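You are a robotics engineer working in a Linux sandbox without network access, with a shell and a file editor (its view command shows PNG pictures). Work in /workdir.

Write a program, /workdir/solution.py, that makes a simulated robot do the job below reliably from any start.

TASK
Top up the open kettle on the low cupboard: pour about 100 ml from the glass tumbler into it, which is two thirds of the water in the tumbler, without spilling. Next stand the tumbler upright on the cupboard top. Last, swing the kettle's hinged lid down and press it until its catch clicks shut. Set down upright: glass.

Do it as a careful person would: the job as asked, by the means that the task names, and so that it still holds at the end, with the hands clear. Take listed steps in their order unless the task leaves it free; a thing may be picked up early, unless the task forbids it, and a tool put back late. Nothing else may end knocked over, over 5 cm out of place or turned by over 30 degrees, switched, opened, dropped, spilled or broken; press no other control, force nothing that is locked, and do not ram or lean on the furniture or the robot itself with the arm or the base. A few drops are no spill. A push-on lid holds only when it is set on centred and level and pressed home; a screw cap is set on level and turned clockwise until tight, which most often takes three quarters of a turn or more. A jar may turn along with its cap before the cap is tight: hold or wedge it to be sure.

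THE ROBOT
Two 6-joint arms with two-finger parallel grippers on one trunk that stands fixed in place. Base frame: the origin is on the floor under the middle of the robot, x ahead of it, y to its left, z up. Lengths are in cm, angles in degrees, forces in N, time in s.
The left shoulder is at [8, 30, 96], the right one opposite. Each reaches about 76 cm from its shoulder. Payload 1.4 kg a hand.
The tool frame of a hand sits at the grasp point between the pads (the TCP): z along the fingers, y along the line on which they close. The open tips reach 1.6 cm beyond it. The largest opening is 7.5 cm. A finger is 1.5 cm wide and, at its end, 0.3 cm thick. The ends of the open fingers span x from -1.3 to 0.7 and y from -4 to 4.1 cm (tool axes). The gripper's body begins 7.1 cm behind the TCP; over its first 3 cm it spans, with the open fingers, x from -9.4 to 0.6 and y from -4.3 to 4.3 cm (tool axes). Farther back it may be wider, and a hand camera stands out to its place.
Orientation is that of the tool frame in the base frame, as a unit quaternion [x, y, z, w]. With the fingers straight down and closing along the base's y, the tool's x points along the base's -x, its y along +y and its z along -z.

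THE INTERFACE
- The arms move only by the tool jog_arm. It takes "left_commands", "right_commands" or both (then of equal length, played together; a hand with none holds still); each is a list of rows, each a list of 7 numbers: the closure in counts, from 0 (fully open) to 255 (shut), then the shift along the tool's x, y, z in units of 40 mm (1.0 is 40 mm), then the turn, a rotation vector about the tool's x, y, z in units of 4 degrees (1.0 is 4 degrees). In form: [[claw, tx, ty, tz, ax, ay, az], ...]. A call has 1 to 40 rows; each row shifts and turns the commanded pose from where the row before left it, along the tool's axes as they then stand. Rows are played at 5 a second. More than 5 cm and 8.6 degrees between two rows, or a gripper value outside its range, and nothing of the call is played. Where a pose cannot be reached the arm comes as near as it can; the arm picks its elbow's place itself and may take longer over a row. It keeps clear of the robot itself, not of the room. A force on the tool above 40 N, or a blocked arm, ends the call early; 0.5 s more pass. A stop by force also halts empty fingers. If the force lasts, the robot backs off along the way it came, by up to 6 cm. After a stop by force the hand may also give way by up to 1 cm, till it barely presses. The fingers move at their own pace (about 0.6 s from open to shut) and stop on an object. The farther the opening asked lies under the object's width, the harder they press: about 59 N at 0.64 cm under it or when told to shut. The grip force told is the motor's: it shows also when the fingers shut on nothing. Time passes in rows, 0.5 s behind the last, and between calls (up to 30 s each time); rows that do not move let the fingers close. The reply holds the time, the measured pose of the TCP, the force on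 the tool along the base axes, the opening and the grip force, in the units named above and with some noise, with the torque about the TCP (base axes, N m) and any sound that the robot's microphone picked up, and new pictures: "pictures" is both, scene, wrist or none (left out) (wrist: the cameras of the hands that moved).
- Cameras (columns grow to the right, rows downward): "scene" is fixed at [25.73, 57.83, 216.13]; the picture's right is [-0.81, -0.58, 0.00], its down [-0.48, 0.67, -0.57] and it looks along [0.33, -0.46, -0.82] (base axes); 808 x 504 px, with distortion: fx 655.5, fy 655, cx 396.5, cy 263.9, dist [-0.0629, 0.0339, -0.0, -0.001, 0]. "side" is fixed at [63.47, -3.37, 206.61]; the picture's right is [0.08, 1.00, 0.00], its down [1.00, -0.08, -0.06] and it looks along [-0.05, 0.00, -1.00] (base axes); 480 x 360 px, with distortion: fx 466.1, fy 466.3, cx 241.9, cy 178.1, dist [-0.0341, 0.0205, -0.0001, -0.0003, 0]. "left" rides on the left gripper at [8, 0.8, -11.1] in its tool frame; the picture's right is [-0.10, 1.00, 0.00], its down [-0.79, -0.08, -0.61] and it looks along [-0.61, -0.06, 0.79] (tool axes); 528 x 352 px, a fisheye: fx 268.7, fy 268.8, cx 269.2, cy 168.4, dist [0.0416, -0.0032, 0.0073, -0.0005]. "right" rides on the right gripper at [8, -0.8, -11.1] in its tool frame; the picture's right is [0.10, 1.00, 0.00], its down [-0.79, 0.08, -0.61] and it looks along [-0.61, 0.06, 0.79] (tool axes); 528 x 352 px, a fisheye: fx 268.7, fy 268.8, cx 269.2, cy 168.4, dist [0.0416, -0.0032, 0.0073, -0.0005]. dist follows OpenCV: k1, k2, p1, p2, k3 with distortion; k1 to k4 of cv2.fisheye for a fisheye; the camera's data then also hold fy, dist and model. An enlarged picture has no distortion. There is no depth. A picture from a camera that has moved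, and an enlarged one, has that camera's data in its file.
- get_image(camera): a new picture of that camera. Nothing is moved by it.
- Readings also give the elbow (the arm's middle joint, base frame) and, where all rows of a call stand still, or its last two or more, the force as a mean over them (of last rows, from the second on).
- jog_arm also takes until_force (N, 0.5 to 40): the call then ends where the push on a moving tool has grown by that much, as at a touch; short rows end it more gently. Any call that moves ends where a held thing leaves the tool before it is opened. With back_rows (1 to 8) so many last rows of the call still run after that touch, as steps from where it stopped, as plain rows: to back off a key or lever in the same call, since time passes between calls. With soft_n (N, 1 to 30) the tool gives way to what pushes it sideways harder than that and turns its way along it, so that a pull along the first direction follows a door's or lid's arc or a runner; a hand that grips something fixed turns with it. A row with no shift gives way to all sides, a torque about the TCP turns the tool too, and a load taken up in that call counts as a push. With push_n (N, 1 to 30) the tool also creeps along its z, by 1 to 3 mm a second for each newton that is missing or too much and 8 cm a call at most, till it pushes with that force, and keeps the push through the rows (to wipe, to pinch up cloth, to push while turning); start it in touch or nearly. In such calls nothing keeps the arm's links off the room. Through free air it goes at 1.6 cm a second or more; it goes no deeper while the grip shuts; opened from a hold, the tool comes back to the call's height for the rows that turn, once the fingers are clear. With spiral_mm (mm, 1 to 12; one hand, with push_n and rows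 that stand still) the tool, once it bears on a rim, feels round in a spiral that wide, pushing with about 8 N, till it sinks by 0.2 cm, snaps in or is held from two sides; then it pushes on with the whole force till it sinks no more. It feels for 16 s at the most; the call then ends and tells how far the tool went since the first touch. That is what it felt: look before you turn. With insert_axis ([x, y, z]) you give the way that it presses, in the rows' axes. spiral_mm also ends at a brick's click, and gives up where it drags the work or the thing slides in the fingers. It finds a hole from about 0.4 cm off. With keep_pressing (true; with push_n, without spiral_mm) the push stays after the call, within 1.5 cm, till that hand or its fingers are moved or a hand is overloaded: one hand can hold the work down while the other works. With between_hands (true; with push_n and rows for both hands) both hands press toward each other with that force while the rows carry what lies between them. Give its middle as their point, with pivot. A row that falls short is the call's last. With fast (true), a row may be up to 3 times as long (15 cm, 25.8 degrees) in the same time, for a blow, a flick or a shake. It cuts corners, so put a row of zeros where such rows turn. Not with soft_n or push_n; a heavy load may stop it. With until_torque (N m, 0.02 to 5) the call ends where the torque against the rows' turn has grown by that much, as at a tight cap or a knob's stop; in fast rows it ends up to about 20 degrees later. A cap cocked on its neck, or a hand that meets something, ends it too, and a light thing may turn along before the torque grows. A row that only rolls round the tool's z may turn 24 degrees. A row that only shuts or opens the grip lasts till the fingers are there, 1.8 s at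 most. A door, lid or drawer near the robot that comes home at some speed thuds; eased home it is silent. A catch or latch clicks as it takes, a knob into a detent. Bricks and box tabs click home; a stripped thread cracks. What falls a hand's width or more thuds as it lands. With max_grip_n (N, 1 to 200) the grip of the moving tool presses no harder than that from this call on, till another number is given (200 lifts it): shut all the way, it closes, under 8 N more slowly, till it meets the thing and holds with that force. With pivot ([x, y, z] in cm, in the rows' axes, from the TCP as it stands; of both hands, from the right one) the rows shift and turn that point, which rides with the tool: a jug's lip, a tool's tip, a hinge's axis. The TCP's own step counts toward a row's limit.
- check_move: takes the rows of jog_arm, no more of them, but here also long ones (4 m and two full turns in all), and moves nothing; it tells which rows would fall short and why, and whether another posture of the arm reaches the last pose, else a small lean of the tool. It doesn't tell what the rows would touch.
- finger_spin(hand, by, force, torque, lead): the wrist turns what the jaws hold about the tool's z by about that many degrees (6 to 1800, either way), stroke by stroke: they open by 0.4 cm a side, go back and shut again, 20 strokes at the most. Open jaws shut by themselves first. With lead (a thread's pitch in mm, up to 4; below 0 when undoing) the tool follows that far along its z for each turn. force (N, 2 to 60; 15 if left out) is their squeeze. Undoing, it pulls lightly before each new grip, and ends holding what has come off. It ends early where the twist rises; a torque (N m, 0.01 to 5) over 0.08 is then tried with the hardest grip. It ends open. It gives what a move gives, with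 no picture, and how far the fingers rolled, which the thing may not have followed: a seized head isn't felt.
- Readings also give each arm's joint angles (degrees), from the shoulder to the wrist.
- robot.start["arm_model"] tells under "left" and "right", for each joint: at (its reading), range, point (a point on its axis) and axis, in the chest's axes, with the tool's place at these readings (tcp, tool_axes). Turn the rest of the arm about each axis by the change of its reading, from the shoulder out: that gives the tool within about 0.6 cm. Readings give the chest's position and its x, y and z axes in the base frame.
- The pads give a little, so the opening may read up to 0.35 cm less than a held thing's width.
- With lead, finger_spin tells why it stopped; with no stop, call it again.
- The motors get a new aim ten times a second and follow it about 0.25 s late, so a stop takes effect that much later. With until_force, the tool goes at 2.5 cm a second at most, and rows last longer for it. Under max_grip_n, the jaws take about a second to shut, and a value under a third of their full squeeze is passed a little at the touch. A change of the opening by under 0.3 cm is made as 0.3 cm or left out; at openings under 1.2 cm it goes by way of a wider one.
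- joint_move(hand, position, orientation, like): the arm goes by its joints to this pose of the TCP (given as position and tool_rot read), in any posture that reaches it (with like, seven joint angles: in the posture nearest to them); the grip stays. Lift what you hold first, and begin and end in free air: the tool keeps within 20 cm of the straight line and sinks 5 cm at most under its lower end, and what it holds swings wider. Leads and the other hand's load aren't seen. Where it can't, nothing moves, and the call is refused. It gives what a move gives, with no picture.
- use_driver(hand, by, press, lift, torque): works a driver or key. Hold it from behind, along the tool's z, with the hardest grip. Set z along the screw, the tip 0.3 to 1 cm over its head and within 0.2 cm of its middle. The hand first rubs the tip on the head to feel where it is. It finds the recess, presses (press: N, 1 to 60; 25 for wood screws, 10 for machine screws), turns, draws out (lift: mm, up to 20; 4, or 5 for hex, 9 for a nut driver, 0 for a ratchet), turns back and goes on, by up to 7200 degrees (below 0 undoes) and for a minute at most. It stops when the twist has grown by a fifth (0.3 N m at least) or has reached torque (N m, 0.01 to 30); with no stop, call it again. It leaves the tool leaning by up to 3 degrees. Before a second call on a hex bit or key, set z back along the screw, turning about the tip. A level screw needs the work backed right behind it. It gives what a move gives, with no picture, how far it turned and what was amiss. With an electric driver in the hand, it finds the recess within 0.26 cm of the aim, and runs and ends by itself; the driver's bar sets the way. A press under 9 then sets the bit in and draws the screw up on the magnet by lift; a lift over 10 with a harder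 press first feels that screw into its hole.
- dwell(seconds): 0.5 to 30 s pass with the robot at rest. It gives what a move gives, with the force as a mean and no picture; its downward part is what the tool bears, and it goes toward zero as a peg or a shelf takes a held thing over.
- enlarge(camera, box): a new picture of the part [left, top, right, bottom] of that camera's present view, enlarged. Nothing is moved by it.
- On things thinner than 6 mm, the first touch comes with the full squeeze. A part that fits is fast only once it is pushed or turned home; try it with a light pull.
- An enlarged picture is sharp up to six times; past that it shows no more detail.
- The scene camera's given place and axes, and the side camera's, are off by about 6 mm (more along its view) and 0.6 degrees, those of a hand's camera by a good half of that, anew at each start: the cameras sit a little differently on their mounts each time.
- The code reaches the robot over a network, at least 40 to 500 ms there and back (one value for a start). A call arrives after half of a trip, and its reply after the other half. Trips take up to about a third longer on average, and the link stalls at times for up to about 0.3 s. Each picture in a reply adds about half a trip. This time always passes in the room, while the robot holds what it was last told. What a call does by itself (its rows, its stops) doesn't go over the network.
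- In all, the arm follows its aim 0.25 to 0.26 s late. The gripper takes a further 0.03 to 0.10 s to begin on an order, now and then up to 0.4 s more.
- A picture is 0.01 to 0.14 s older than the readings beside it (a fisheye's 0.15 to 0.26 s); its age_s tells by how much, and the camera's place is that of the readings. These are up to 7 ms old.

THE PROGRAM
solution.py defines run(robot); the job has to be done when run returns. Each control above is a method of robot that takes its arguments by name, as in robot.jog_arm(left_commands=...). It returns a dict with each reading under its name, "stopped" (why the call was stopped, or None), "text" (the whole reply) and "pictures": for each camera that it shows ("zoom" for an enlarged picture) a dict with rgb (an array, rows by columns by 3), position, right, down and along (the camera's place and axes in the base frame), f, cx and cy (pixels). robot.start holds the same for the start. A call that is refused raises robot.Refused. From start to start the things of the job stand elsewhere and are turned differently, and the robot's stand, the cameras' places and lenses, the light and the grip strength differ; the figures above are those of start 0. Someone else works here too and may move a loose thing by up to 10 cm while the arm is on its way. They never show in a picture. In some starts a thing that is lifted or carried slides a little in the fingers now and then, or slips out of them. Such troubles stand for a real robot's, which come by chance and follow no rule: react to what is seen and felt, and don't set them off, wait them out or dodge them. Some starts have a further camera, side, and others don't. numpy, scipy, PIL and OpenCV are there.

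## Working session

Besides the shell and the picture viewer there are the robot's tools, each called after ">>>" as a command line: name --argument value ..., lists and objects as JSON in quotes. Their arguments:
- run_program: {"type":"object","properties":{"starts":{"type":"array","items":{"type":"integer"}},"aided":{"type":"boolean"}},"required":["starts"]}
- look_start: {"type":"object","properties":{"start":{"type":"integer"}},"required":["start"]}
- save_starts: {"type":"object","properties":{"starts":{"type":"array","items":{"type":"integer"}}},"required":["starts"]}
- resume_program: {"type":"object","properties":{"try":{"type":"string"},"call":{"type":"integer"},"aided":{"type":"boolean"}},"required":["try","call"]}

Start 0 reads:
time: 0.0
left_position: [39.45, 29.94, 88.94]
left_tool_rot: [0.005, 1.0, 0.003, -0.005]
left_contact_force: [-0.2, -0.7, 0.1]
left_ft_torque: [0.0, -0.02, -0.02]
left_grip_width: 7.5
left_gripper_force: 0.0
left_joint angles: [0.3, 26.5, 0.0, 92.6, 61.4, 90.4, -0.3]
left_elbow: [19.8, 29.89, 119.61]
right_position: [39.69, -30.23, 88.42]
right_tool_rot: [0.0, 1.0, -0.003, -0.001]
right_contact_force: [-0.2, -0.4, -0.5]
right_ft_torque: [0.04, -0.02, 0.01]
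right_grip_width: 7.5
right_gripper_force: 0.1
right_joint angles: [-0.2, 26.8, 0.0, 93.4, 59.9, 90.3, -0.3]
right_elbow: [19.91, -30.12, 119.6]
chest position: [-0.0, 0.01, 96.0]
chest axes: [[1.0, 0.0, 0.0], [0.0, 1.0, 0.0], [0.0, 0.0, 1.0]]
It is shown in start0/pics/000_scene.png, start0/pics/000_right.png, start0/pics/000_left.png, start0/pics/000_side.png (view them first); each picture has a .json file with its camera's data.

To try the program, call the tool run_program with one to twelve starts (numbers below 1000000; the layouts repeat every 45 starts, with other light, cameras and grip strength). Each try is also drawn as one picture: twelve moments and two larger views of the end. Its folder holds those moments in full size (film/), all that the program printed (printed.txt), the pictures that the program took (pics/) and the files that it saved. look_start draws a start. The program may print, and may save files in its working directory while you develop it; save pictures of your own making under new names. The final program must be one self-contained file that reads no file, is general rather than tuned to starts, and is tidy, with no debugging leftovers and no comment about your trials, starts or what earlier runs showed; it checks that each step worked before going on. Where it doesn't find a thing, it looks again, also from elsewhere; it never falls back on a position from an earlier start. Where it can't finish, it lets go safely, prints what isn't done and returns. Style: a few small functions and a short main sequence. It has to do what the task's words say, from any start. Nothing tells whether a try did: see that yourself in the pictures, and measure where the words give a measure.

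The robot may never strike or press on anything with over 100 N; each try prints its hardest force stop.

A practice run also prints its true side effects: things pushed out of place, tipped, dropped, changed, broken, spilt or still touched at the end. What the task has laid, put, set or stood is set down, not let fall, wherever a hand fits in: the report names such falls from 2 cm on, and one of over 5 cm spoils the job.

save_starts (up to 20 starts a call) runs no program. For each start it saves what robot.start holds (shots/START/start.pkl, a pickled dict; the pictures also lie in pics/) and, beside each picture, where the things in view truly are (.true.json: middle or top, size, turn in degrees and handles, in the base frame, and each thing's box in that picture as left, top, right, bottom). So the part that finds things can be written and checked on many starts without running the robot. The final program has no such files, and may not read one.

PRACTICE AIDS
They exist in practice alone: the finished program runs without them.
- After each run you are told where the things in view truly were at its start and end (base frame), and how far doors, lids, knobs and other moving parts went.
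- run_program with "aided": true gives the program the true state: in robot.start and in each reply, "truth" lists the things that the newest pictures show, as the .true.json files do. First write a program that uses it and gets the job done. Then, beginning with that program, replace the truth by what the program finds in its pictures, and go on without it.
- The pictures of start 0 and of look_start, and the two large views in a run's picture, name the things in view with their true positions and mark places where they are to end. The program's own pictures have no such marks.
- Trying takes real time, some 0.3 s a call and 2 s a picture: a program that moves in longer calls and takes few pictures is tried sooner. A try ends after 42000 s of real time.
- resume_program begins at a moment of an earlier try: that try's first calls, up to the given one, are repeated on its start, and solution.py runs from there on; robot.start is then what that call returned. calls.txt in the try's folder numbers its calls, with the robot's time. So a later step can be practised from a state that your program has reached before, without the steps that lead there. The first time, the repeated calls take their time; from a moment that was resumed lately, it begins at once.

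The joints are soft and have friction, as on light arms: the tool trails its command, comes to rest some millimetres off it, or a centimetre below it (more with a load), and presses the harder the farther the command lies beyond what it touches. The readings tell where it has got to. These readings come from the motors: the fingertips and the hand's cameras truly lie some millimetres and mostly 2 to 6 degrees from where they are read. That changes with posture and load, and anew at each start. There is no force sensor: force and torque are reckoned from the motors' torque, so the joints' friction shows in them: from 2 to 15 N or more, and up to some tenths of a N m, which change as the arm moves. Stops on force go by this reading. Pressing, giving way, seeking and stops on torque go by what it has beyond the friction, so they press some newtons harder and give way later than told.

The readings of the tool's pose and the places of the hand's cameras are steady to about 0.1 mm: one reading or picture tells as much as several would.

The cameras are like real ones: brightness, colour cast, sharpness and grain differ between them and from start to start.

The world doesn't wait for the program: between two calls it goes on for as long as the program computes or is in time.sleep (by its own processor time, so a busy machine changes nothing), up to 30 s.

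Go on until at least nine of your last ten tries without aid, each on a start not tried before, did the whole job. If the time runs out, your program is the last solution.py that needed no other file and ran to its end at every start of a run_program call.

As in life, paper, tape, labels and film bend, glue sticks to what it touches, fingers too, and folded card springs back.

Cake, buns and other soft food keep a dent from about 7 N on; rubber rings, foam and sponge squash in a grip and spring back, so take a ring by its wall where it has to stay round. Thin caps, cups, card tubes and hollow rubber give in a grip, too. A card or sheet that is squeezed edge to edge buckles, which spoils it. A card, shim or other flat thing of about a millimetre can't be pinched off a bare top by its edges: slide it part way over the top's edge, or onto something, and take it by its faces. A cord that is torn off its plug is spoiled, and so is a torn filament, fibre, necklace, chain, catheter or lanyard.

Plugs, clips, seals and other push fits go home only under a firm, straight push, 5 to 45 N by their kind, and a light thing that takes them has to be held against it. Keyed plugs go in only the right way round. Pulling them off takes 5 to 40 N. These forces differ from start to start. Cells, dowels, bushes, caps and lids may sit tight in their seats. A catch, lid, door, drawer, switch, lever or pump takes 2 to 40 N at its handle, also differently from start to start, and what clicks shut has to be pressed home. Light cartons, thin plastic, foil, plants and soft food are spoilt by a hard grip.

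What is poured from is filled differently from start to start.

```bash
cd /workdir; ls -laR . | head -50; cat start0/pics/*.json; nproc; free -g; python3 -V
```

```text
.:
total 16
drwxr-xr-x  4 agent agent 4096 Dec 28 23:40 .
drwxr-xr-x 22 root  root  4096 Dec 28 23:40 ..
drwxr-xr-x  2 agent agent 4096 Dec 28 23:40 pics
drwxr-xr-x  3 agent agent 4096 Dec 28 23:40 start0

./pics:
total 8
drwxr-xr-x 2 agent agent 4096 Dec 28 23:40 .
drwxr-xr-x 4 agent agent 4096 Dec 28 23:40 ..

./start0:
total 12
drwxr-xr-x 3 agent agent 4096 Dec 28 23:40 .
drwxr-xr-x 4 agent agent 4096 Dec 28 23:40 ..
drwxr-xr-x 2 agent agent 4096 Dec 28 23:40 pics

./start0/pics:
total 1220
drwxr-xr-x 2 agent agent   4096 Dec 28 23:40 .
drwxr-xr-x 3 agent agent   4096 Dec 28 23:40 ..
-rw-r--r-- 1 agent agent    274 Jan  1  1970 000_left.json
-rw-r--r-- 1 agent agent 244134 Jan  1  1970 000_left.png
-rw-r--r-- 1 agent agent    274 Jan  1  1970 000_right.json
-rw-r--r-- 1 agent agent 195649 Jan  1  1970 000_right.png
-rw-r--r-- 1 agent agent    272 Jan  1  1970 000_scene.json
-rw-r--r-- 1 agent agent 518453 Jan  1  1970 000_scene.png
-rw-r--r-- 1 agent agent    274 Jan  1  1970 000_side.json
-rw-r--r-- 1 agent agent 259044 Jan  1  1970 000_side.png
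{"position": [31.52, 30.74, 100.12], "right": [0.1082, 0.9941, 0.0065], "down": [0.7923, -0.0903, 0.6035], "along": [0.6005, -0.0602, -0.7973], "f": 268.7, "cx": 269.2, "cy": 168.4, "fy": 268.8, "dist": [0.0416, -0.0032, 0.0073, -0.0005], "model": "fisheye", "age_s": 0.225}{"position": [31.64, -30.94, 99.59], "right": [-0.0974, 0.9953, -0.0033], "down": [0.7874, 0.0791, 0.6115], "along": [0.6088, 0.0571, -0.7913], "f": 268.7, "cx": 269.2, "cy": 168.4, "fy": 268.8, "dist": [0.0416, -0.0032, 0.0073, -0.0005], "model": "fisheye", "age_s": 0.164}{"position": [25.73, 57.83, 216.13], "right": [-0.813, -0.5822, 0.0], "down": [-0.4778, 0.6672, -0.5715], "along": [0.3328, -0.4646, -0.8206], "f": 655.5, "cx": 396.5, "cy": 263.9, "fy": 655.0, "dist": [-0.0629, 0.0339, -0.0, -0.001, 0], "model": "radial", "age_s": 0.043}{"position": [63.47, -3.37, 206.61], "right": [0.0752, 0.9972, 0.0], "down": [0.9957, -0.0751, -0.055], "along": [-0.0549, 0.0041, -0.9985], "f": 466.1, "cx": 241.9, "cy": 178.1, "fy": 466.3, "dist": [-0.0341, 0.0205, -0.0001, -0.0003, 0], "model": "radial", "age_s": 0.018}2
               total        used        free      shared  buff/cache   available
Mem:               3           0           3           0           0           3
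Swap:              0           0           0
Python 3.13.15
```

View /workdir/start0/pics/000_scene.png

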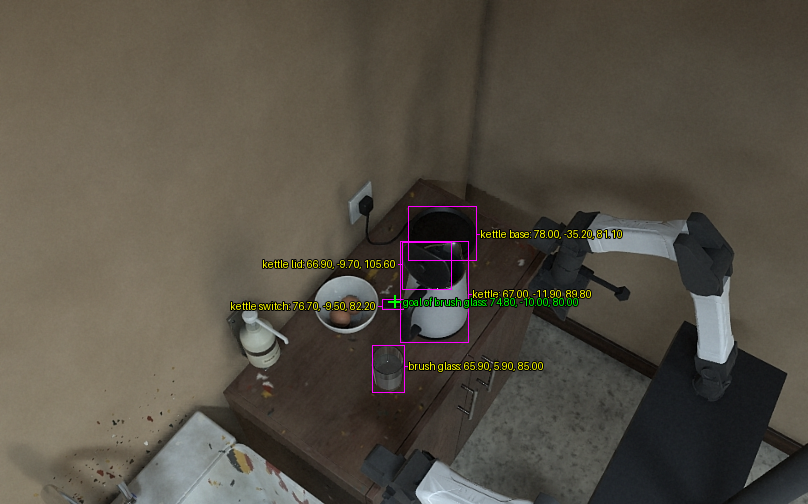

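View /workdir/start0/pics/000_right.png

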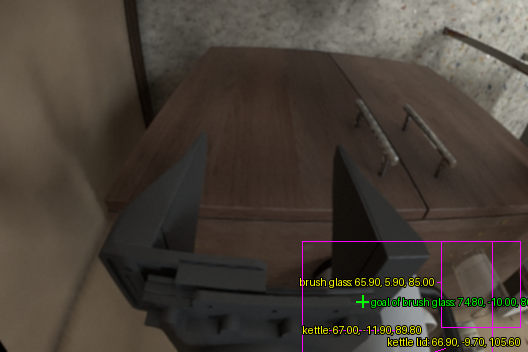

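View /workdir/start0/pics/000_left.png

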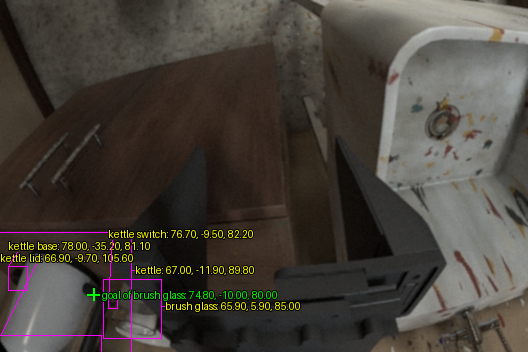

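View /workdir/start0/pics/000_side.png

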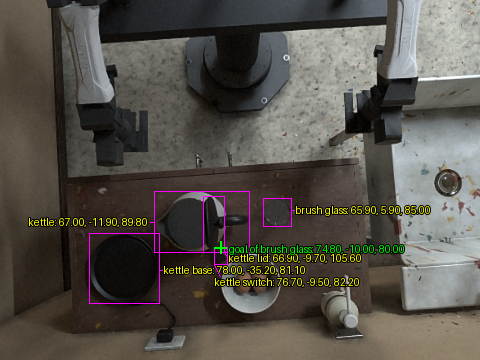

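>>> save_starts --starts '[0,1,2,3,4,5,6,7,8,9,10,11,12,13,14,15,16,17,18,19]'

```text
shots/0: start.pkl, pics/000_scene.true.json, pics/000_right.true.json, pics/000_left.true.json, pics/000_side.true.json
shots/1: start.pkl, pics/000_scene.true.json, pics/000_right.true.json, pics/000_left.true.json, pics/000_side.true.json
shots/2: start.pkl, pics/000_scene.true.json, pics/000_right.true.json, pics/000_left.true.json, pics/000_side.true.json
shots/3: start.pkl, pics/000_scene.true.json, pics/000_right.true.json, pics/000_left.true.json, pics/000_side.true.json
shots/4: start.pkl, pics/000_scene.true.json, pics/000_right.true.json, pics/000_left.true.json, pics/000_side.true.json
shots/5: start.pkl, pics/000_scene.true.json, pics/000_right.true.json, pics/000_left.true.json, pics/000_side.true.json
shots/6: start.pkl, pics/000_scene.true.json, pics/000_right.true.json, pics/000_left.true.json, pics/000_side.true.json
shots/7: start.pkl, pics/000_scene.true.json, pics/000_right.true.json, pics/000_left.true.json, pics/000_side.true.json
shots/8: start.pkl, pics/000_scene.true.json, pics/000_right.true.json, pics/000_left.true.json, pics/000_side.true.json
shots/9: start.pkl, pics/000_scene.true.json, pics/000_right.true.json, pics/000_left.true.json, pics/000_side.true.json
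shots/10: start.pkl, pics/000_scene.true.json, pics/000_right.true.json, pics/000_left.true.json, pics/000_side.true.json
shots/11: start.pkl, pics/000_scene.true.json, pics/000_right.true.json, pics/000_left.true.json, pics/000_side.true.json
shots/12: start.pkl, pics/000_scene.true.json, pics/000_right.true.json, pics/000_left.true.json, pics/000_side.true.json
shots/13: start.pkl, pics/000_scene.true.json, pics/000_right.true.json, pics/000_left.true.json, pics/000_side.true.json
shots/14: start.pkl, pics/000_scene.true.json, pics/000_right.true.json, pics/000_left.true.json, pics/000_side.true.json
shots/15: start.pkl, pics/000_scene.true.json, pics/000_right.true.json, pics/000_left.true.json, pics/000_side.true.json
shots/16: start.pkl, pics/000_scene.true.json, pics/000_right.true.json, pics/000_left.true.json, pics/000_side.true.json
shots/17: start.pkl, pics/000_scene.true.json, pics/000_right.true.json, pics/000_left.true.json, pics/000_side.true.json
shots/18: start.pkl, pics/000_scene.true.json, pics/000_right.true.json, pics/000_left.true.json, pics/000_side.true.json
shots/19: start.pkl, pics/000_scene.true.json, pics/000_right.true.json, pics/000_left.true.json, pics/000_side.true.json
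```

```bash
cd /workdir; ls shots/0 shots/0/pics; cat shots/0/pics/000_scene.true.json; echo; python3 -c "
import pickle
d=pickle.load(open('shots/0/start.pkl','rb'))
for k,v in d.items():
    if k=='pictures':
        for c,p in v.items(): print(c,{a:(b if a!='rgb' else b.shape) for a,b in p.items()})
    else: print(k,':',v)
"; pip list 2>/dev/null
```

```text
shots/0:
pics
start.pkl

shots/0/pics:
000_left.json
000_left.png
000_left.true.json
000_right.json
000_right.png
000_right.true.json
000_scene.json
000_scene.png
000_scene.true.json
000_side.json
000_side.png
000_side.true.json
{"time_s": 0.0, "things": [{"name": "brush glass", "centre": [65.9, 5.9, 85.0], "size": [7.0, 6.8, 10.0], "yaw": 34.0, "tilt": 0, "foot_top_z": [80.0, 90.0], "box": [372, 345, 404, 392]}, {"name": "kettle", "centre": [67.0, -11.9, 89.8], "size": [21.9, 15.6, 19.6], "yaw": 90.0, "tilt": 0, "foot_top_z": [80.0, 99.6], "handles": [[67.0, -2.5, 91.3]], "box": [400, 241, 468, 342]}, {"name": "low cupboard top", "top": [74.8, -10.0, 80.0], "size": [79.0, 39.0], "yaw": -90.0}, {"name": "kettle lid", "centre": [66.9, -9.7, 105.6], "handles": [[67.0, -7.6, 107.6]], "moves": "turns", "axis": [-1.0, 0.0, 0.0], "pivot": [67.0, -8.8, 99.9], "now": 81.9, "shut_open": [0.0, 82.0], "box": [402, 242, 451, 289]}, {"name": "kettle base", "centre": [78.0, -35.2, 81.1], "size": [17.9, 17.9, 2.3], "yaw": -90.0, "tilt": 0, "foot_top_z": [80.0, 82.3], "box": [408, 206, 476, 260]}, {"name": "kettle switch", "centre": [76.7, -9.5, 82.2], "handles": [[77.1, -9.2, 82.6]], "moves": "turns", "axis": [-0.5, 0.87, 0.0], "pivot": [73.3, -11.4, 82.2], "now": -0.0, "shut_open": [0.0, 14.0], "box": [382, 299, 403, 309]}]}
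stopped : None
text : time: 0.0
left_position: [39.45, 29.94, 88.94]
left_tool_rot: [0.005, 1.0, 0.003, -0.005]
left_contact_force: [-0.2, -0.7, 0.1]
left_ft_torque: [0.0, -0.02, -0.02]
left_grip_width: 7.5
left_gripper_force: 0.0
left_joint angles: [0.3, 26.5, 0.0, 92.6, 61.4, 90.4, -0.3]
left_elbow: [19.8, 29.89, 119.61]
right_position: [39.69, -30.23, 88.42]
right_tool_rot: [0.0, 1.0, -0.003, -0.001]
right_contact_force: [-0.2, -0.4, -0.5]
right_ft_torque: [0.04, -0.02, 0.01]
right_grip_width: 7.5
right_gripper_force: 0.1
right_joint angles: [-0.2, 26.8, 0.0, 93.4, 59.9, 90.3, -0.3]
right_elbow: [19.91, -30.12, 119.6]
chest position: [-0.0, 0.01, 96.0]
chest axes: [[1.0, 0.0, 0.0], [0.0, 1.0, 0.0], [0.0, 0.0, 1.0]]
time : 0.0
left_position : [39.45, 29.94, 88.94]
left_tool_rot : [0.005, 1.0, 0.003, -0.005]
left_contact_force : [-0.2, -0.7, 0.1]
left_ft_torque : [0.0, -0.02, -0.02]
left_grip_width : 7.5
left_gripper_force : 0.0
left_joint angles : [0.3, 26.5, 0.0, 92.6, 61.4, 90.4, -0.3]
left_elbow : [19.8, 29.89, 119.61]
right_position : [39.69, -30.23, 88.42]
right_tool_rot : [0.0, 1.0, -0.003, -0.001]
right_contact_force : [-0.2, -0.4, -0.5]
right_ft_torque : [0.04, -0.02, 0.01]
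right_grip_width : 7.5
right_gripper_force : 0.1
right_joint angles : [-0.2, 26.8, 0.0, 93.4, 59.9, 90.3, -0.3]
right_elbow : [19.91, -30.12, 119.6]
chest position : [-0.0, 0.01, 96.0]
chest axes : [[1.0, 0.0, 0.0], [0.0, 1.0, 0.0], [0.0, 0.0, 1.0]]
scene {'position': array([ 25.73,  57.83, 216.13]), 'right': array([-0.813 , -0.5822,  0.    ]), 'down': array([-0.4778,  0.6672, -0.5715]), 'along': array([ 0.3328, -0.4646, -0.8206]), 'f': 655.5, 'cx': 396.5, 'cy': 263.9, 'fy': 655.0, 'dist': array([-0.0629,  0.0339, -0.    , -0.001 ,  0.    ]), 'model': 'radial', 'age_s': 0.043, 'rgb': (504, 808, 3)}
right {'position': array([ 31.64, -30.94,  99.59]), 'right': array([-0.0974,  0.9953, -0.0033]), 'down': array([0.7874, 0.0791, 0.6115]), 'along': array([ 0.6088,  0.0571, -0.7913]), 'f': 268.7, 'cx': 269.2, 'cy': 168.4, 'fy': 268.8, 'dist': array([ 0.0416, -0.0032,  0.0073, -0.0005]), 'model': 'fisheye', 'age_s': 0.164, 'rgb': (352, 528, 3)}
left {'position': array([ 31.52,  30.74, 100.12]), 'right': array([0.1082, 0.9941, 0.0065]), 'down': array([ 0.7923, -0.0903,  0.6035]), 'along': array([ 0.6005, -0.0602, -0.7973]), 'f': 268.7, 'cx': 269.2, 'cy': 168.4, 'fy': 268.8, 'dist': array([ 0.0416, -0.0032,  0.0073, -0.0005]), 'model': 'fisheye', 'age_s': 0.225, 'rgb': (352, 528, 3)}
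side {'position': array([ 63.47,  -3.37, 206.61]), 'right': array([0.0752, 0.9972, 0.    ]), 'down': array([ 0.9957, -0.0751, -0.055 ]), 'along': array([-0.0549,  0.0041, -0.9985]), 'f': 466.1, 'cx': 241.9, 'cy': 178.1, 'fy': 466.3, 'dist': array([-0.0341,  0.0205, -0.0001, -0.0003,  0.    ]), 'model': 'radial', 'age_s': 0.018, 'rgb': (360, 480, 3)}
arm_model : {'left': {'at': [0.3, 26.53, 0.0, 92.63, 61.44, 90.35, -0.29], 'range': [[-148.0, 173.0], [-88.0, 118.0], [0.0, 0.0], [2.0, 175.0], [-88.0, 88.0], [2.0, 178.0], [-118.0, 118.0]], 'point': [[6.0, 30.0, -4.09], [8.0, 29.99, 0.0], [8.0, 29.99, 0.0], [19.79, 29.93, 23.62], [44.11, 29.8, 16.92], [47.98, 29.78, 9.48], [44.0, 29.82, 6.0]], 'axis': [[0.0, 0.0, -1.0], [0.0052, 1.0, 0.0], [0.0, 0.0, 0.0], [0.0052, 1.0, 0.0], [0.0052, 1.0, 0.0], [0.9999, -0.0052, -0.0104], [0.0103, -0.0062, 0.9999]], 'slides': [False, False, False, False, False, False, False], 'tcp': [39.46, 29.95, -7.06], 'tool_axes': [[-0.9999, 0.0102, 0.0104], [0.0103, 0.9999, 0.0061], [-0.0103, 0.0062, -0.9999]]}, 'right': {'at': [-0.23, 26.78, 0.0, 93.35, 59.92, 90.27, -0.27], 'range': [[-148.0, 173.0], [-88.0, 118.0], [0.0, 0.0], [2.0, 175.0], [-88.0, 88.0], [2.0, 178.0], [-118.0, 118.0]], 'point': [[6.0, -30.0, -4.09], [8.0, -30.01, 0.0], [8.0, -30.01, 0.0], [19.9, -30.05, 23.57], [44.1, -30.15, 16.46], [48.04, -30.17, 9.05], [44.09, -30.17, 5.53]], 'axis': [[0.0, 0.0, 1.0], [0.0041, 1.0, 0.0], [0.0, 0.0, 0.0], [0.0041, 1.0, 0.0], [0.0041, 1.0, 0.0], [-1.0, 0.0041, 0.001], [-0.001, -0.0047, -1.0]], 'slides': [False, False, False, False, False, False, False], 'tcp': [39.67, -30.24, -7.57], 'tool_axes': [[-1.0, -0.0006, 0.001], [-0.0006, 1.0, -0.0047], [-0.001, -0.0047, -1.0]]}}
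```

>>> save_starts --starts '[20,21,22,23,24,25,26,27,28,29,30,31,32,33,34]'

```text
shots/20: start.pkl, pics/000_scene.true.json, pics/000_right.true.json, pics/000_left.true.json, pics/000_side.true.json
shots/21: start.pkl, pics/000_scene.true.json, pics/000_right.true.json, pics/000_left.true.json, pics/000_side.true.json
shots/22: start.pkl, pics/000_scene.true.json, pics/000_right.true.json, pics/000_left.true.json, pics/000_side.true.json
shots/23: start.pkl, pics/000_scene.true.json, pics/000_right.true.json, pics/000_left.true.json, pics/000_side.true.json
shots/24: start.pkl, pics/000_scene.true.json, pics/000_right.true.json, pics/000_left.true.json, pics/000_side.true.json
shots/25: start.pkl, pics/000_scene.true.json, pics/000_right.true.json, pics/000_left.true.json
shots/26: start.pkl, pics/000_scene.true.json, pics/000_right.true.json, pics/000_left.true.json, pics/000_side.true.json
shots/27: start.pkl, pics/000_scene.true.json, pics/000_right.true.json, pics/000_left.true.json, pics/000_side.true.json
shots/28: start.pkl, pics/000_scene.true.json, pics/000_right.true.json, pics/000_left.true.json, pics/000_side.true.json
shots/29: start.pkl, pics/000_scene.true.json, pics/000_right.true.json, pics/000_left.true.json, pics/000_side.true.json
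shots/30: start.pkl, pics/000_scene.true.json, pics/000_right.true.json, pics/000_left.true.json, pics/000_side.true.json
shots/31: start.pkl, pics/000_scene.true.json, pics/000_right.true.json, pics/000_left.true.json, pics/000_side.true.json
shots/32: start.pkl, pics/000_scene.true.json, pics/000_right.true.json, pics/000_left.true.json, pics/000_side.true.json
shots/33: start.pkl, pics/000_scene.true.json, pics/000_right.true.json, pics/000_left.true.json, pics/000_side.true.json
shots/34: start.pkl, pics/000_scene.true.json, pics/000_right.true.json, pics/000_left.true.json, pics/000_side.true.json
```

```bash
cd /workdir; cat > summ.py <<'E'
import json,pickle,glob,os,sys
for s in sorted(int(x) for x in os.listdir('shots')):
    d=pickle.load(open(f'shots/{s}/start.pkl','rb'))
    th={}
    for f in glob.glob(f'shots/{s}/pics/*.true.json'):
        for t in json.load(open(f))['things']: th[t['name']]=t
    print('==',s,list(d['pictures']),'L',d['left_position'],'chest',d['chest position'],'scene',d['pictures']['scene']['position'],d['pictures']['scene']['rgb'].shape,d['pictures']['scene']['f'])
    for n,t in th.items():
        print('    ',n,{k:v for k,v in t.items() if k not in('name','box','moves','tilt','foot_top_z')})
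E
python3 summ.py | head -150
```

```text
== 0 ['scene', 'right', 'left', 'side'] L [39.45, 29.94, 88.94] chest [-0.0, 0.01, 96.0] scene [ 25.73  57.83 216.13] (504, 808, 3) 655.5
     brush glass {'centre': [65.9, 5.9, 85.0], 'size': [7.0, 6.8, 10.0], 'yaw': 34.0}
     kettle {'centre': [67.0, -11.9, 89.8], 'size': [21.9, 15.6, 19.6], 'yaw': 90.0, 'handles': [[67.0, -2.5, 91.3]]}
     low cupboard top {'top': [74.8, -10.0, 80.0], 'size': [79.0, 39.0], 'yaw': -90.0}
     kettle lid {'centre': [66.9, -9.7, 105.6], 'handles': [[67.0, -7.6, 107.6]], 'axis': [-1.0, 0.0, 0.0], 'pivot': [67.0, -8.8, 99.9], 'now': 81.9, 'shut_open': [0.0, 82.0]}
     kettle base {'centre': [78.0, -35.2, 81.1], 'size': [17.9, 17.9, 2.3], 'yaw': -90.0}
     kettle switch {'centre': [76.7, -9.5, 82.2], 'handles': [[77.1, -9.2, 82.6]], 'axis': [-0.5, 0.87, 0.0], 'pivot': [73.3, -11.4, 82.2], 'now': -0.0, 'shut_open': [0.0, 14.0]}
== 1 ['scene', 'right', 'left', 'side'] L [39.84, 29.96, 88.55] chest [-0.0, -0.0, 96.01] scene [ 14.89 -58.13 178.75] (504, 808, 3) 538.3
     brush glass {'centre': [64.8, 12.8, 85.0], 'size': [7.0, 6.8, 10.0], 'yaw': -137.0}
     kettle {'centre': [62.7, -9.0, 89.8], 'size': [21.9, 15.6, 19.6], 'yaw': 83.0, 'handles': [[63.9, 0.3, 91.3]]}
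     low cupboard top {'top': [74.8, -10.0, 80.0], 'size': [79.0, 39.0], 'yaw': -90.0}
     kettle lid {'centre': [62.9, -6.8, 105.6], 'handles': [[63.3, -4.7, 107.6]], 'axis': [-0.99, 0.13, 0.0], 'pivot': [63.1, -6.0, 99.9], 'now': 81.9, 'shut_open': [0.0, 82.0]}
     kettle base {'centre': [78.0, -35.2, 81.1], 'size': [17.9, 17.9, 2.3], 'yaw': -90.0}
     kettle switch {'centre': [72.6, -7.8, 82.2], 'handles': [[73.1, -7.6, 82.6]], 'axis': [-0.38, 0.92, 0.0], 'pivot': [69.0, -9.3, 82.2], 'now': -0.0, 'shut_open': [0.0, 14.0]}
== 2 ['scene', 'right', 'left', 'side'] L [39.31, 29.97, 89.5] chest [-0.01, 0.01, 96.01] scene [ 45.49  60.99 180.13] (504, 808, 3) 617.1
     brush glass {'centre': [62.0, 12.6, 85.0], 'size': [7.0, 6.8, 10.0], 'yaw': 12.0}
     kettle {'centre': [65.5, -5.5, 89.8], 'size': [21.9, 15.6, 19.6], 'yaw': -88.0, 'handles': [[65.9, -14.9, 91.3]]}
     low cupboard top {'top': [74.8, -5.0, 80.0], 'size': [79.0, 39.0], 'yaw': -90.0}
     kettle lid {'centre': [65.7, -7.7, 105.6], 'handles': [[65.7, -9.8, 107.6]], 'axis': [1.0, 0.04, 0.0], 'pivot': [65.6, -8.5, 99.9], 'now': 81.9, 'shut_open': [0.0, 82.0]}
     kettle switch {'centre': [56.0, -8.3, 82.2], 'handles': [[55.5, -8.6, 82.6]], 'axis': [0.53, -0.85, 0.0], 'pivot': [59.3, -6.2, 82.2], 'now': -0.0, 'shut_open': [0.0, 14.0]}
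     kettle base {'centre': [78.0, -30.2, 81.1], 'size': [17.9, 17.9, 2.3], 'yaw': -90.0}
== 3 ['scene', 'right', 'left', 'side'] L [39.72, 30.01, 88.55] chest [0.01, -0.0, 95.99] scene [ 16.46 -52.61 184.57] (504, 808, 3) 552.1
     brush glass {'centre': [55.7, 18.3, 85.0], 'size': [7.0, 6.8, 10.0], 'yaw': 55.0}
     kettle {'centre': [61.4, -8.0, 89.8], 'size': [21.9, 15.6, 19.6], 'yaw': 88.0, 'handles': [[61.7, 1.4, 91.3]]}
     low cupboard top {'top': [69.8, -5.0, 80.0], 'size': [79.0, 39.0], 'yaw': -90.0}
     kettle lid {'centre': [61.4, -5.8, 105.6], 'handles': [[61.5, -3.7, 107.6]], 'axis': [-1.0, 0.03, 0.0], 'pivot': [61.5, -5.0, 99.9], 'now': 81.9, 'shut_open': [0.0, 82.0]}
     kettle base {'centre': [73.0, -30.2, 81.1], 'size': [17.9, 17.9, 2.3], 'yaw': -90.0}
     kettle switch {'centre': [71.1, -5.9, 82.2], 'handles': [[71.6, -5.6, 82.6]], 'axis': [-0.47, 0.88, 0.0], 'pivot': [67.7, -7.7, 82.2], 'now': -0.0, 'shut_open': [0.0, 14.0]}
== 4 ['scene', 'right', 'left', 'side'] L [39.35, 30.07, 89.01] chest [-0.01, -0.0, 96.0] scene [ 5.0000e-02 -6.5470e+01  1.6756e+02] (504, 808, 3) 521.6
     brush glass {'centre': [53.4, 10.8, 85.0], 'size': [7.0, 6.8, 10.0], 'yaw': -174.0}
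     kettle {'centre': [60.4, -8.7, 89.8], 'size': [21.9, 15.6, 19.6], 'yaw': 83.0, 'handles': [[61.6, 0.6, 91.3]]}
     low cupboard top {'top': [69.8, -10.0, 80.0], 'size': [79.0, 39.0], 'yaw': -90.0}
     kettle lid {'centre': [60.6, -6.5, 105.6], 'handles': [[61.0, -4.4, 107.6]], 'axis': [-0.99, 0.13, 0.0], 'pivot': [60.8, -5.7, 99.9], 'now': 81.9, 'shut_open': [0.0, 82.0]}
     kettle base {'centre': [73.0, -35.2, 81.1], 'size': [17.9, 17.9, 2.3], 'yaw': -90.0}
     kettle switch {'centre': [70.3, -7.6, 82.2], 'handles': [[70.8, -7.4, 82.6]], 'axis': [-0.38, 0.92, 0.0], 'pivot': [66.7, -9.0, 82.2], 'now': -0.0, 'shut_open': [0.0, 14.0]}
== 5 ['scene', 'right', 'left', 'side'] L [39.83, 30.34, 88.58] chest [0.0, 0.01, 96.0] scene [ 28.17  66.07 214.87] (504, 808, 3) 655.5
     brush glass {'centre': [64.7, 12.4, 85.0], 'size': [7.0, 6.8, 10.0], 'yaw': 136.0}
     kettle {'centre': [67.0, -6.9, 89.8], 'size': [21.9, 15.6, 19.6], 'yaw': 90.0, 'handles': [[67.0, 2.5, 91.3]]}
     low cupboard top {'top': [74.8, -5.0, 80.0], 'size': [79.0, 39.0], 'yaw': -90.0}
     kettle lid {'centre': [66.9, -4.7, 105.6], 'handles': [[67.0, -2.6, 107.6]], 'axis': [-1.0, 0.0, 0.0], 'pivot': [67.0, -3.8, 99.9], 'now': 81.9, 'shut_open': [0.0, 82.0]}
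     kettle base {'centre': [78.0, -30.2, 81.1], 'size': [17.9, 17.9, 2.3], 'yaw': -90.0}
== 6 ['scene', 'right', 'left', 'side'] L [39.39, 30.0, 88.97] chest [0.0, 0.01, 96.01] scene [  4.24 -61.5  218.24] (504, 808, 3) 655.5
     brush glass {'centre': [56.5, 22.6, 85.0], 'size': [7.0, 6.8, 10.0], 'yaw': -13.0}
     kettle {'centre': [58.4, -10.4, 89.8], 'size': [21.9, 15.6, 19.6], 'yaw': 177.0, 'handles': [[49.0, -9.9, 91.3]]}
     low cupboard top {'top': [69.8, -5.0, 80.0], 'size': [79.0, 39.0], 'yaw': -90.0}
     kettle lid {'centre': [56.2, -10.4, 105.6], 'handles': [[54.1, -10.2, 107.6]], 'axis': [-0.05, -1.0, 0.0], 'pivot': [55.4, -10.3, 99.9], 'now': 81.9, 'shut_open': [0.0, 82.0]}
     kettle base {'centre': [73.0, -30.2, 81.1], 'size': [17.9, 17.9, 2.3], 'yaw': -90.0}
     kettle switch {'centre': [56.5, -0.7, 82.2], 'handles': [[56.3, -0.2, 82.6]], 'axis': [-0.89, -0.45, 0.0], 'pivot': [58.2, -4.2, 82.2], 'now': -0.0, 'shut_open': [0.0, 14.0]}
== 7 ['scene', 'right', 'left', 'side'] L [39.81, 30.11, 88.55] chest [-0.01, -0.02, 96.01] scene [ 84.35  52.93 184.76] (504, 808, 3) 469.7
     brush glass {'centre': [67.8, 17.4, 85.0], 'size': [7.0, 6.8, 10.0], 'yaw': 166.0}
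     kettle {'centre': [66.7, -6.3, 89.8], 'size': [21.9, 15.6, 19.6], 'yaw': -94.0, 'handles': [[66.0, -15.7, 91.3]]}
     low cupboard top {'top': [79.8, -10.0, 80.0], 'size': [79.0, 39.0], 'yaw': -90.0}
     kettle lid {'centre': [66.6, -8.5, 105.6], 'handles': [[66.4, -10.6, 107.6]], 'axis': [1.0, -0.07, 0.0], 'pivot': [66.5, -9.3, 99.9], 'now': 81.9, 'shut_open': [0.0, 82.0]}
     kettle switch {'centre': [56.9, -8.0, 82.2], 'handles': [[56.4, -8.3, 82.6]], 'axis': [0.44, -0.9, 0.0], 'pivot': [60.4, -6.3, 82.2], 'now': -0.0, 'shut_open': [0.0, 14.0]}
     kettle base {'centre': [83.0, -35.2, 81.1], 'size': [17.9, 17.9, 2.3], 'yaw': -90.0}
== 8 ['scene', 'right', 'left', 'side'] L [39.58, 30.01, 88.7] chest [-0.01, -0.01, 95.99] scene [ 27.41  45.35 184.03] (504, 808, 3) 625.4
     brush glass {'centre': [67.5, 21.3, 85.0], 'size': [7.0, 6.8, 10.0], 'yaw': 10.0}
     kettle {'centre': [70.4, -5.1, 89.8], 'size': [21.9, 15.6, 19.6], 'yaw': 88.0, 'handles': [[70.7, 4.3, 91.3]]}
     low cupboard top {'top': [79.8, -5.0, 80.0], 'size': [79.0, 39.0], 'yaw': -90.0}
     kettle lid {'centre': [70.4, -2.9, 105.6], 'handles': [[70.5, -0.8, 107.6]], 'axis': [-1.0, 0.03, 0.0], 'pivot': [70.5, -2.1, 99.9], 'now': 81.9, 'shut_open': [0.0, 82.0]}
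     kettle base {'centre': [83.0, -30.2, 81.1], 'size': [17.9, 17.9, 2.3], 'yaw': -90.0}
== 9 ['scene', 'right', 'left', 'side'] L [39.87, 29.94, 88.6] chest [-0.0, 0.01, 96.02] scene [ 13.12 -56.37 178.39] (504, 808, 3) 528.2
     brush glass {'centre': [62.8, 16.6, 85.0], 'size': [7.0, 6.8, 10.0], 'yaw': -30.0}
     kettle {'centre': [59.3, -4.2, 89.8], 'size': [21.9, 15.6, 19.6], 'yaw': 75.0, 'handles': [[61.8, 4.8, 91.3]]}
     low cupboard top {'top': [69.8, -5.0, 80.0], 'size': [79.0, 39.0], 'yaw': -90.0}
     kettle lid {'centre': [59.9, -2.1, 105.6], 'handles': [[60.5, 0.0, 107.6]], 'axis': [-0.96, 0.27, 0.0], 'pivot': [60.1, -1.3, 99.9], 'now': 81.9, 'shut_open': [0.0, 82.0]}
     kettle base {'centre': [73.0, -30.2, 81.1], 'size': [17.9, 17.9, 2.3], 'yaw': -90.0}
     kettle switch {'centre': [69.3, -4.4, 82.2], 'handles': [[69.8, -4.3, 82.6]], 'axis': [-0.25, 0.97, 0.0], 'pivot': [65.5, -5.4, 82.2], 'now': -0.0, 'shut_open': [0.0, 14.0]}
== 10 ['scene', 'right', 'left', 'side'] L [39.8, 30.14, 88.55] chest [-0.01, 0.0, 96.01] scene [ 12.65  51.23 175.44] (504, 808, 3) 537.7
     brush glass {'centre': [65.7, 20.1, 85.0], 'size': [7.0, 6.8, 10.0], 'yaw': 172.0}
     kettle {'centre': [62.0, -1.9, 89.8], 'size': [21.9, 15.6, 19.6], 'yaw': 90.0, 'handles': [[62.0, 7.5, 91.3]]}
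     kettle lid {'centre': [61.9, 0.3, 105.6], 'handles': [[62.0, 2.4, 107.6]], 'axis': [-1.0, 0.0, 0.0], 'pivot': [62.0, 1.2, 99.9], 'now': 81.9, 'shut_open': [0.0, 82.0]}
     kettle base {'centre': [73.0, -25.2, 81.1], 'size': [17.9, 17.9, 2.3], 'yaw': -90.0}
     kettle switch {'centre': [71.7, 0.5, 82.2], 'handles': [[72.1, 0.8, 82.6]], 'axis': [-0.5, 0.87, 0.0], 'pivot': [68.3, -1.4, 82.2], 'now': -0.0, 'shut_open': [0.0, 14.0]}
     egg {'centre': [79.0, 10.4, 82.8], 'size': [4.3, 4.3, 5.7], 'yaw': -165.0}
     egg bowl {'centre': [78.5, 8.0, 83.4], 'size': [15.0, 14.8, 6.8], 'yaw': 0.0}
== 11 ['scene', 'right', 'left', 'side'] L [39.77, 30.19, 88.54] chest [0.01, 0.02, 96.01] scene [ 15.32 -48.77 182.59] (504, 808, 3) 556.0
     brush glass {'centre': [67.2, 7.6, 85.0], 'size': [7.0, 6.8, 10.0], 'yaw': -43.0}
     kettle {'centre': [67.0, -11.9, 89.8], 'size': [21.9, 15.6, 19.6], 'yaw': 90.0, 'handles': [[67.0, -2.5, 91.3]]}
     low cupboard top {'top': [74.8, -10.0, 80.0], 'size': [79.0, 39.0], 'yaw': -90.0}
     kettle lid {'centre': [66.9, -9.7, 105.6], 'handles': [[67.0, -7.6, 107.6]], 'axis': [-1.0, 0.0, 0.0], 'pivot': [67.0, -8.8, 99.9], 'now': 81.9, 'shut_open': [0.0, 82.0]}
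     kettle base {'centre': [78.0, -35.2, 81.1], 'size': [17.9, 17.9, 2.3], 'yaw': -90.0}
     kettle switch {'centre': [76.7, -9.5, 82.2], 'handles': [[77.1, -9.2, 82.6]], 'axis': [-0.5, 0.87, 0.0], 'pivot': [73.3, -11.4, 82.2], 'now': -0.0, 'shut_open': [0.0, 14.0]}
== 12 ['scene', 'right', 'left', 'side'] L [39.81, 29.71, 88.66] chest [-0.0, 0.01, 95.99] scene [ 42.72 -65.38 189.46] (504, 808, 3) 549.3
     brush glass {'centre': [55.6, 8.3, 85.0], 'size': [7.0, 6.8, 10.0], 'yaw': 54.0}
     kettle {'centre': [62.0, -11.9, 89.8], 'size': [21.9, 15.6, 19.6], 'yaw': 90.0, 'handles': [[62.0, -2.5, 91.3]]}
     kettle lid {'centre': [61.9, -9.7, 105.6], 'handles': [[62.0, -7.6, 107.6]], 'axis': [-1.0, 0.0, 0.0], 'pivot': [62.0, -8.8, 99.9], 'now': 81.9, 'shut_open': [0.0, 82.0]}
     kettle base {'centre': [73.0, -35.2, 81.1], 'size': [17.9, 17.9, 2.3], 'yaw': -90.0}
     kettle switch {'centre': [71.7, -9.5, 82.2], 'handles': [[72.1, -9.2, 82.6]], 'axis': [-0.5, 0.87, 0.0], 'pivot': [68.3, -11.4, 82.2], 'now': -0.0, 'shut_open': [0.0, 14.0]}
== 13 ['scene', 'right', 'left', 'side'] L [39.78, 29.96, 88.65] chest [0.01, 0.01, 96.0] scene [  1.05 -63.33 158.96] (504, 808, 3) 507.6
     brush glass {'centre': [68.2, 12.2, 85.0], 'size': [7.0, 6.8, 10.0], 'yaw': -32.0}
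     kettle {'centre': [67.0, -11.9, 89.8], 'size': [21.9, 15.6, 19.6], 'yaw': 90.0, 'handles': [[67.0, -2.5, 91.3]]}
     low cupboard top {'top': [74.8, -10.0, 80.0], 'size': [79.0, 39.0], 'yaw': -90.0}
     kettle lid {'centre': [66.9, -9.7, 105.6], 'handles': [[67.0, -7.6, 107.6]], 'axis': [-1.0, 0.0, 0.0], 'pivot': [67.0, -8.8, 99.9], 'now': 81.9, 'shut_open': [0.0, 82.0]}
     kettle base {'centre': [78.0, -35.2, 81.1], 'size': [17.9, 17.9, 2.3], 'yaw': -90.0}
     kettle switch {'centre': [76.7, -9.5, 82.2], 'handles': [[77.1, -9.2, 82.6]], 'axis': [-0.5, 0.87, 0.0], 'pivot': [73.3, -11.4, 82.2], 'now': -0.0, 'shut_open': [0.0, 14.0]}
== 14 ['scene', 'right', 'left', 'side'] L [39.74, 29.94, 88.57] chest [-0.0, -0.01, 96.01] scene [  5.08  62.77 209.19] (504, 808, 3) 655.5
     brush glass {'centre': [66.7, 26.2, 85.0], 'size': [7.0, 6.8, 10.0], 'yaw': -45.0}
     kettle {'centre': [72.0, -1.9, 89.8], 'size': [21.9, 15.6, 19.6], 'yaw': 90.0, 'handles': [[72.0, 7.5, 91.3]]}
     low cupboard top {'top': [79.8, 0.0, 80.0], 'size': [79.0, 39.0], 'yaw': -90.0}
     kettle lid {'centre': [71.9, 0.3, 105.6], 'handles': [[72.0, 2.4, 107.6]], 'axis': [-1.0, 0.0, 0.0], 'pivot': [72.0, 1.2, 99.9], 'now': 81.9, 'shut_open': [0.0, 82.0]}
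     kettle base {'centre': [83.0, -25.2, 81.1], 'size': [17.9, 17.9, 2.3], 'yaw': -90.0}
== 15 ['scene', 'right', 'left', 'side'] L [39.74, 29.96, 88.67] chest [0.02, -0.02, 95.98] scene [ 14.76 -55.1  178.84] (504, 808, 3) 538.0
     brush glass {'centre': [66.9, 4.7, 85.0], 'size': [7.0, 6.8, 10.0], 'yaw': -96.0}
     kettle {'centre': [67.0, -11.9, 89.8], 'size': [21.9, 15.6, 19.6], 'yaw': 90.0, 'handles': [[67.0, -2.5, 91.3]]}
     low cupboard top {'top': [74.8, -10.0, 80.0], 'size': [79.0, 39.0], 'yaw': -90.0}
     kettle lid {'centre': [66.9, -9.7, 105.6], 'handles': [[67.0, -7.6, 107.6]], 'axis': [-1.0, 0.0, 0.0], 'pivot': [67.0, -8.8, 99.9], 'now': 81.9, 'shut_open': [0.0, 82.0]}
     kettle base {'centre': [78.0, -35.2, 81.1], 'size': [17.9, 17.9, 2.3], 'yaw': -90.0}
     kettle switch {'centre': [76.7, -9.5, 82.2], 'handles': [[77.1, -9.2, 82.6]], 'axis': [-0.5, 0.87, 0.0], 'pivot': [73.3, -11.4, 82.2], 'now': -0.0, 'shut_open': [0.0, 14.0]}
== 16 ['scene', 'right', 'left', 'side'] L [39.71, 29.72, 88.46] chest [-0.0, 0.0, 95.98] scene [ 37.18  13.45 201.12] (504, 808, 3) 655.5
     brush glass {'centre': [70.8, 11.1, 85.0], 'size': [7.0, 6.8, 10.0], 'yaw': 146.0}
     kettle {'centre': [72.0, -6.9, 89.8], 'size': [21.9, 15.6, 19.6], 'yaw': 90.0, 'handles': [[72.0, 2.5, 91.3]]}
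     low cupboard top {'top': [79.8, -5.0, 80.0], 'size': [79.0, 39.0], 'yaw': -90.0}
     kettle lid {'centre': [71.9, -4.7, 105.6], 'handles': [[72.0, -2.6, 107.6]], 'axis': [-1.0, 0.0, 0.0], 'pivot': [72.0, -3.8, 99.9], 'now': 81.9, 'shut_open': [0.0, 82.0]}
     kettle base {'centre': [83.0, -30.2, 81.1], 'size': [17.9, 17.9, 2.3], 'yaw': -90.0}
== 17 ['scene', 'right', 'left', 'side'] L [39.79, 29.98, 88.43] chest [0.01, -0.01, 95.99] scene [ 21.58 -67.57 174.28] (504, 808, 3) 503.5
     brush glass {'centre': [69.9, 13.5, 85.0], 'size': [7.0, 6.8, 10.0], 'yaw': -23.0}
     kettle {'centre': [67.0, -11.9, 89.8], 'size': [21.9, 15.6, 19.6], 'yaw': 90.0, 'handles': [[67.0, -2.5, 91.3]]}
     low cupboard top {'top': [74.8, -10.0, 80.0], 'size': [79.0, 39.0], 'yaw': -90.0}
     kettle lid {'centre': [66.9, -9.7, 105.6], 'handles': [[67.0, -7.6, 107.6]], 'axis': [-1.0, 0.0, 0.0], 'pivot': [67.0, -8.8, 99.9], 'now': 81.9, 'shut_open': [0.0, 82.0]}
     kettle base {'centre': [78.0, -35.2, 81.1], 'size': [17.9, 17.9, 2.3], 'yaw': -90.0}
     kettle switch {'centre': [76.7, -9.5, 82.2], 'handles': [[77.1, -9.2, 82.6]], 'axis': [-0.5, 0.87, 0.0], 'pivot': [73.3, -11.4, 82.2], 'now': -0.0, 'shut_open': [0.0, 14.0]}
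== 18 ['scene', 'right', 'left', 'side'] L [39.75, 29.85, 88.53] chest [0.02, 0.01, 96.01] scene [ -3.76 -66.97 210.  ] (504, 808, 3) 655.5
     brush glass {'centre': [59.4, 6.1, 85.0], 'size': [7.0, 6.8, 10.0], 'yaw': -144.0}
     kettle {'centre': [67.0, -11.9, 89.8], 'size': [21.9, 15.6, 19.6], 'yaw': 90.0, 'handles': [[67.0, -2.5, 91.3]]}
     low cupboard top {'top': [74.8, -10.0, 80.0], 'size': [79.0, 39.0], 'yaw': -90.0}
     kettle lid {'centre': [66.9, -9.7, 105.6], 'handles': [[67.0, -7.6, 107.6]], 'axis': [-1.0, 0.0, 0.0], 'pivot': [67.0, -8.8, 99.9], 'now': 81.9, 'shut_open': [0.0, 82.0]}
     kettle base {'centre': [78.0, -35.2, 81.1], 'size': [17.9, 17.9, 2.3], 'yaw': -90.0}
     kettle switch {'centre': [76.7, -9.5, 82.2], 'handles': [[77.1, -9.2, 82.6]], 'axis': [-0.5, 0.87, 0.0], 'pivot': [73.3, -11.4, 82.2], 'now': -0.0, 'shut_open': [0.0, 14.0]}
== 19 ['scene', 'right', 'left', 'side'] L [39.68, 30.04, 88.46] chest [0.0, 0.01, 96.01] scene [ 14.2  104.01 171.32] (504, 808, 3) 655.5
     brush glass {'centre': [69.9, 8.1, 85.0], 'size': [7.0, 6.8, 10.0], 'yaw': 35.0}
     kettle {'centre': [63.6, -11.7, 89.8], 'size': [21.9, 15.6, 19.6], 'yaw': 178.0, 'handles': [[54.2, -11.4, 91.3]]}
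     low cupboard top {'top': [74.8, -5.0, 80.0], 'size': [79.0, 39.0], 'yaw': -90.0}
     kettle lid {'centre': [61.4, -11.7, 105.6], 'handles': [[59.3, -11.6, 107.6]], 'axis': [-0.03, -1.0, 0.0], 'pivot': [60.6, -11.6, 99.9], 'now': 81.9, 'shut_open': [0.0, 82.0]}
     kettle switch {'centre': [61.5, -2.0, 82.2], 'handles': [[61.2, -1.5, 82.6]], 'axis': [-0.88, -0.47, 0.0], 'pivot': [63.3, -5.4, 82.2], 'now': -0.0, 'shut_open': [0.0, 14.0]}
     kettle base {'centre': [78.0, -30.2, 81.1], 'size': [17.9, 17.9, 2.3], 'yaw': -90.0}
== 20 ['scene', 'right', 'left', 'side'] L [39.77, 29.93, 88.51] chest [-0.0, 0.02, 96.0] scene [ 18.32 -58.2  179.37] (504, 808, 3) 541.5
     brush glass {'centre': [72.0, 15.5, 85.0], 'size': [7.0, 6.8, 10.0], 'yaw': -62.0}
     kettle {'centre': [71.2, -11.1, 89.8], 'size': [21.9, 15.6, 19.6], 'yaw': 93.0, 'handles': [[70.7, -1.7, 91.3]]}
     low cupboard top {'top': [79.8, -10.0, 80.0], 'size': [79.0, 39.0], 'yaw': -90.0}
     kettle lid {'centre': [71.0, -8.9, 105.6], 'handles': [[71.0, -6.8, 107.6]], 'axis': [-1.0, -0.06, 0.0], 'pivot': [71.1, -8.1, 99.9], 'now': 81.9, 'shut_open': [0.0, 82.0]}
     kettle base {'centre': [83.0, -35.2, 81.1], 'size': [17.9, 17.9, 2.3], 'yaw': -90.0}
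== 21 ['scene', 'right', 'left', 'side'] L [39.66, 29.99, 88.67] chest [0.0, -0.0, 95.99] scene [ 31.85  39.54 187.08] (504, 808, 3) 623.2
     brush glass {'centre': [65.5, 16.3, 85.0], 'size': [7.0, 6.8, 10.0], 'yaw': -98.0}
     kettle {'centre': [62.0, -11.9, 89.8], 'size': [21.9, 15.6, 19.6], 'yaw': 90.0, 'handles': [[62.0, -2.5, 91.3]]}
     low cupboard top {'top': [69.8, -10.0, 80.0], 'size': [79.0, 39.0], 'yaw': -90.0}
     kettle lid {'centre': [61.9, -9.7, 105.6], 'handles': [[62.0, -7.6, 107.6]], 'axis': [-1.0, 0.0, 0.0], 'pivot': [62.0, -8.8, 99.9], 'now': 81.9, 'shut_open': [0.0, 82.0]}
     kettle base {'centre': [73.0, -35.2, 81.1], 'size': [17.9, 17.9, 2.3], 'yaw': -90.0}
     kettle switch {'centre': [71.7, -9.5, 82.2], 'handles': [[72.1, -9.2, 82.6]], 'axis': [-0.5, 0.87, 0.0], 'pivot': [68.3, -11.4, 82.2], 'now': -0.0, 'shut_open': [0.0, 14.0]}
== 22 ['scene', 'right', 'left', 'side'] L [39.72, 29.99, 88.54] chest [0.02, -0.0, 95.98] scene [ 21.49 -56.16 180.11] (504, 808, 3) 522.8
```

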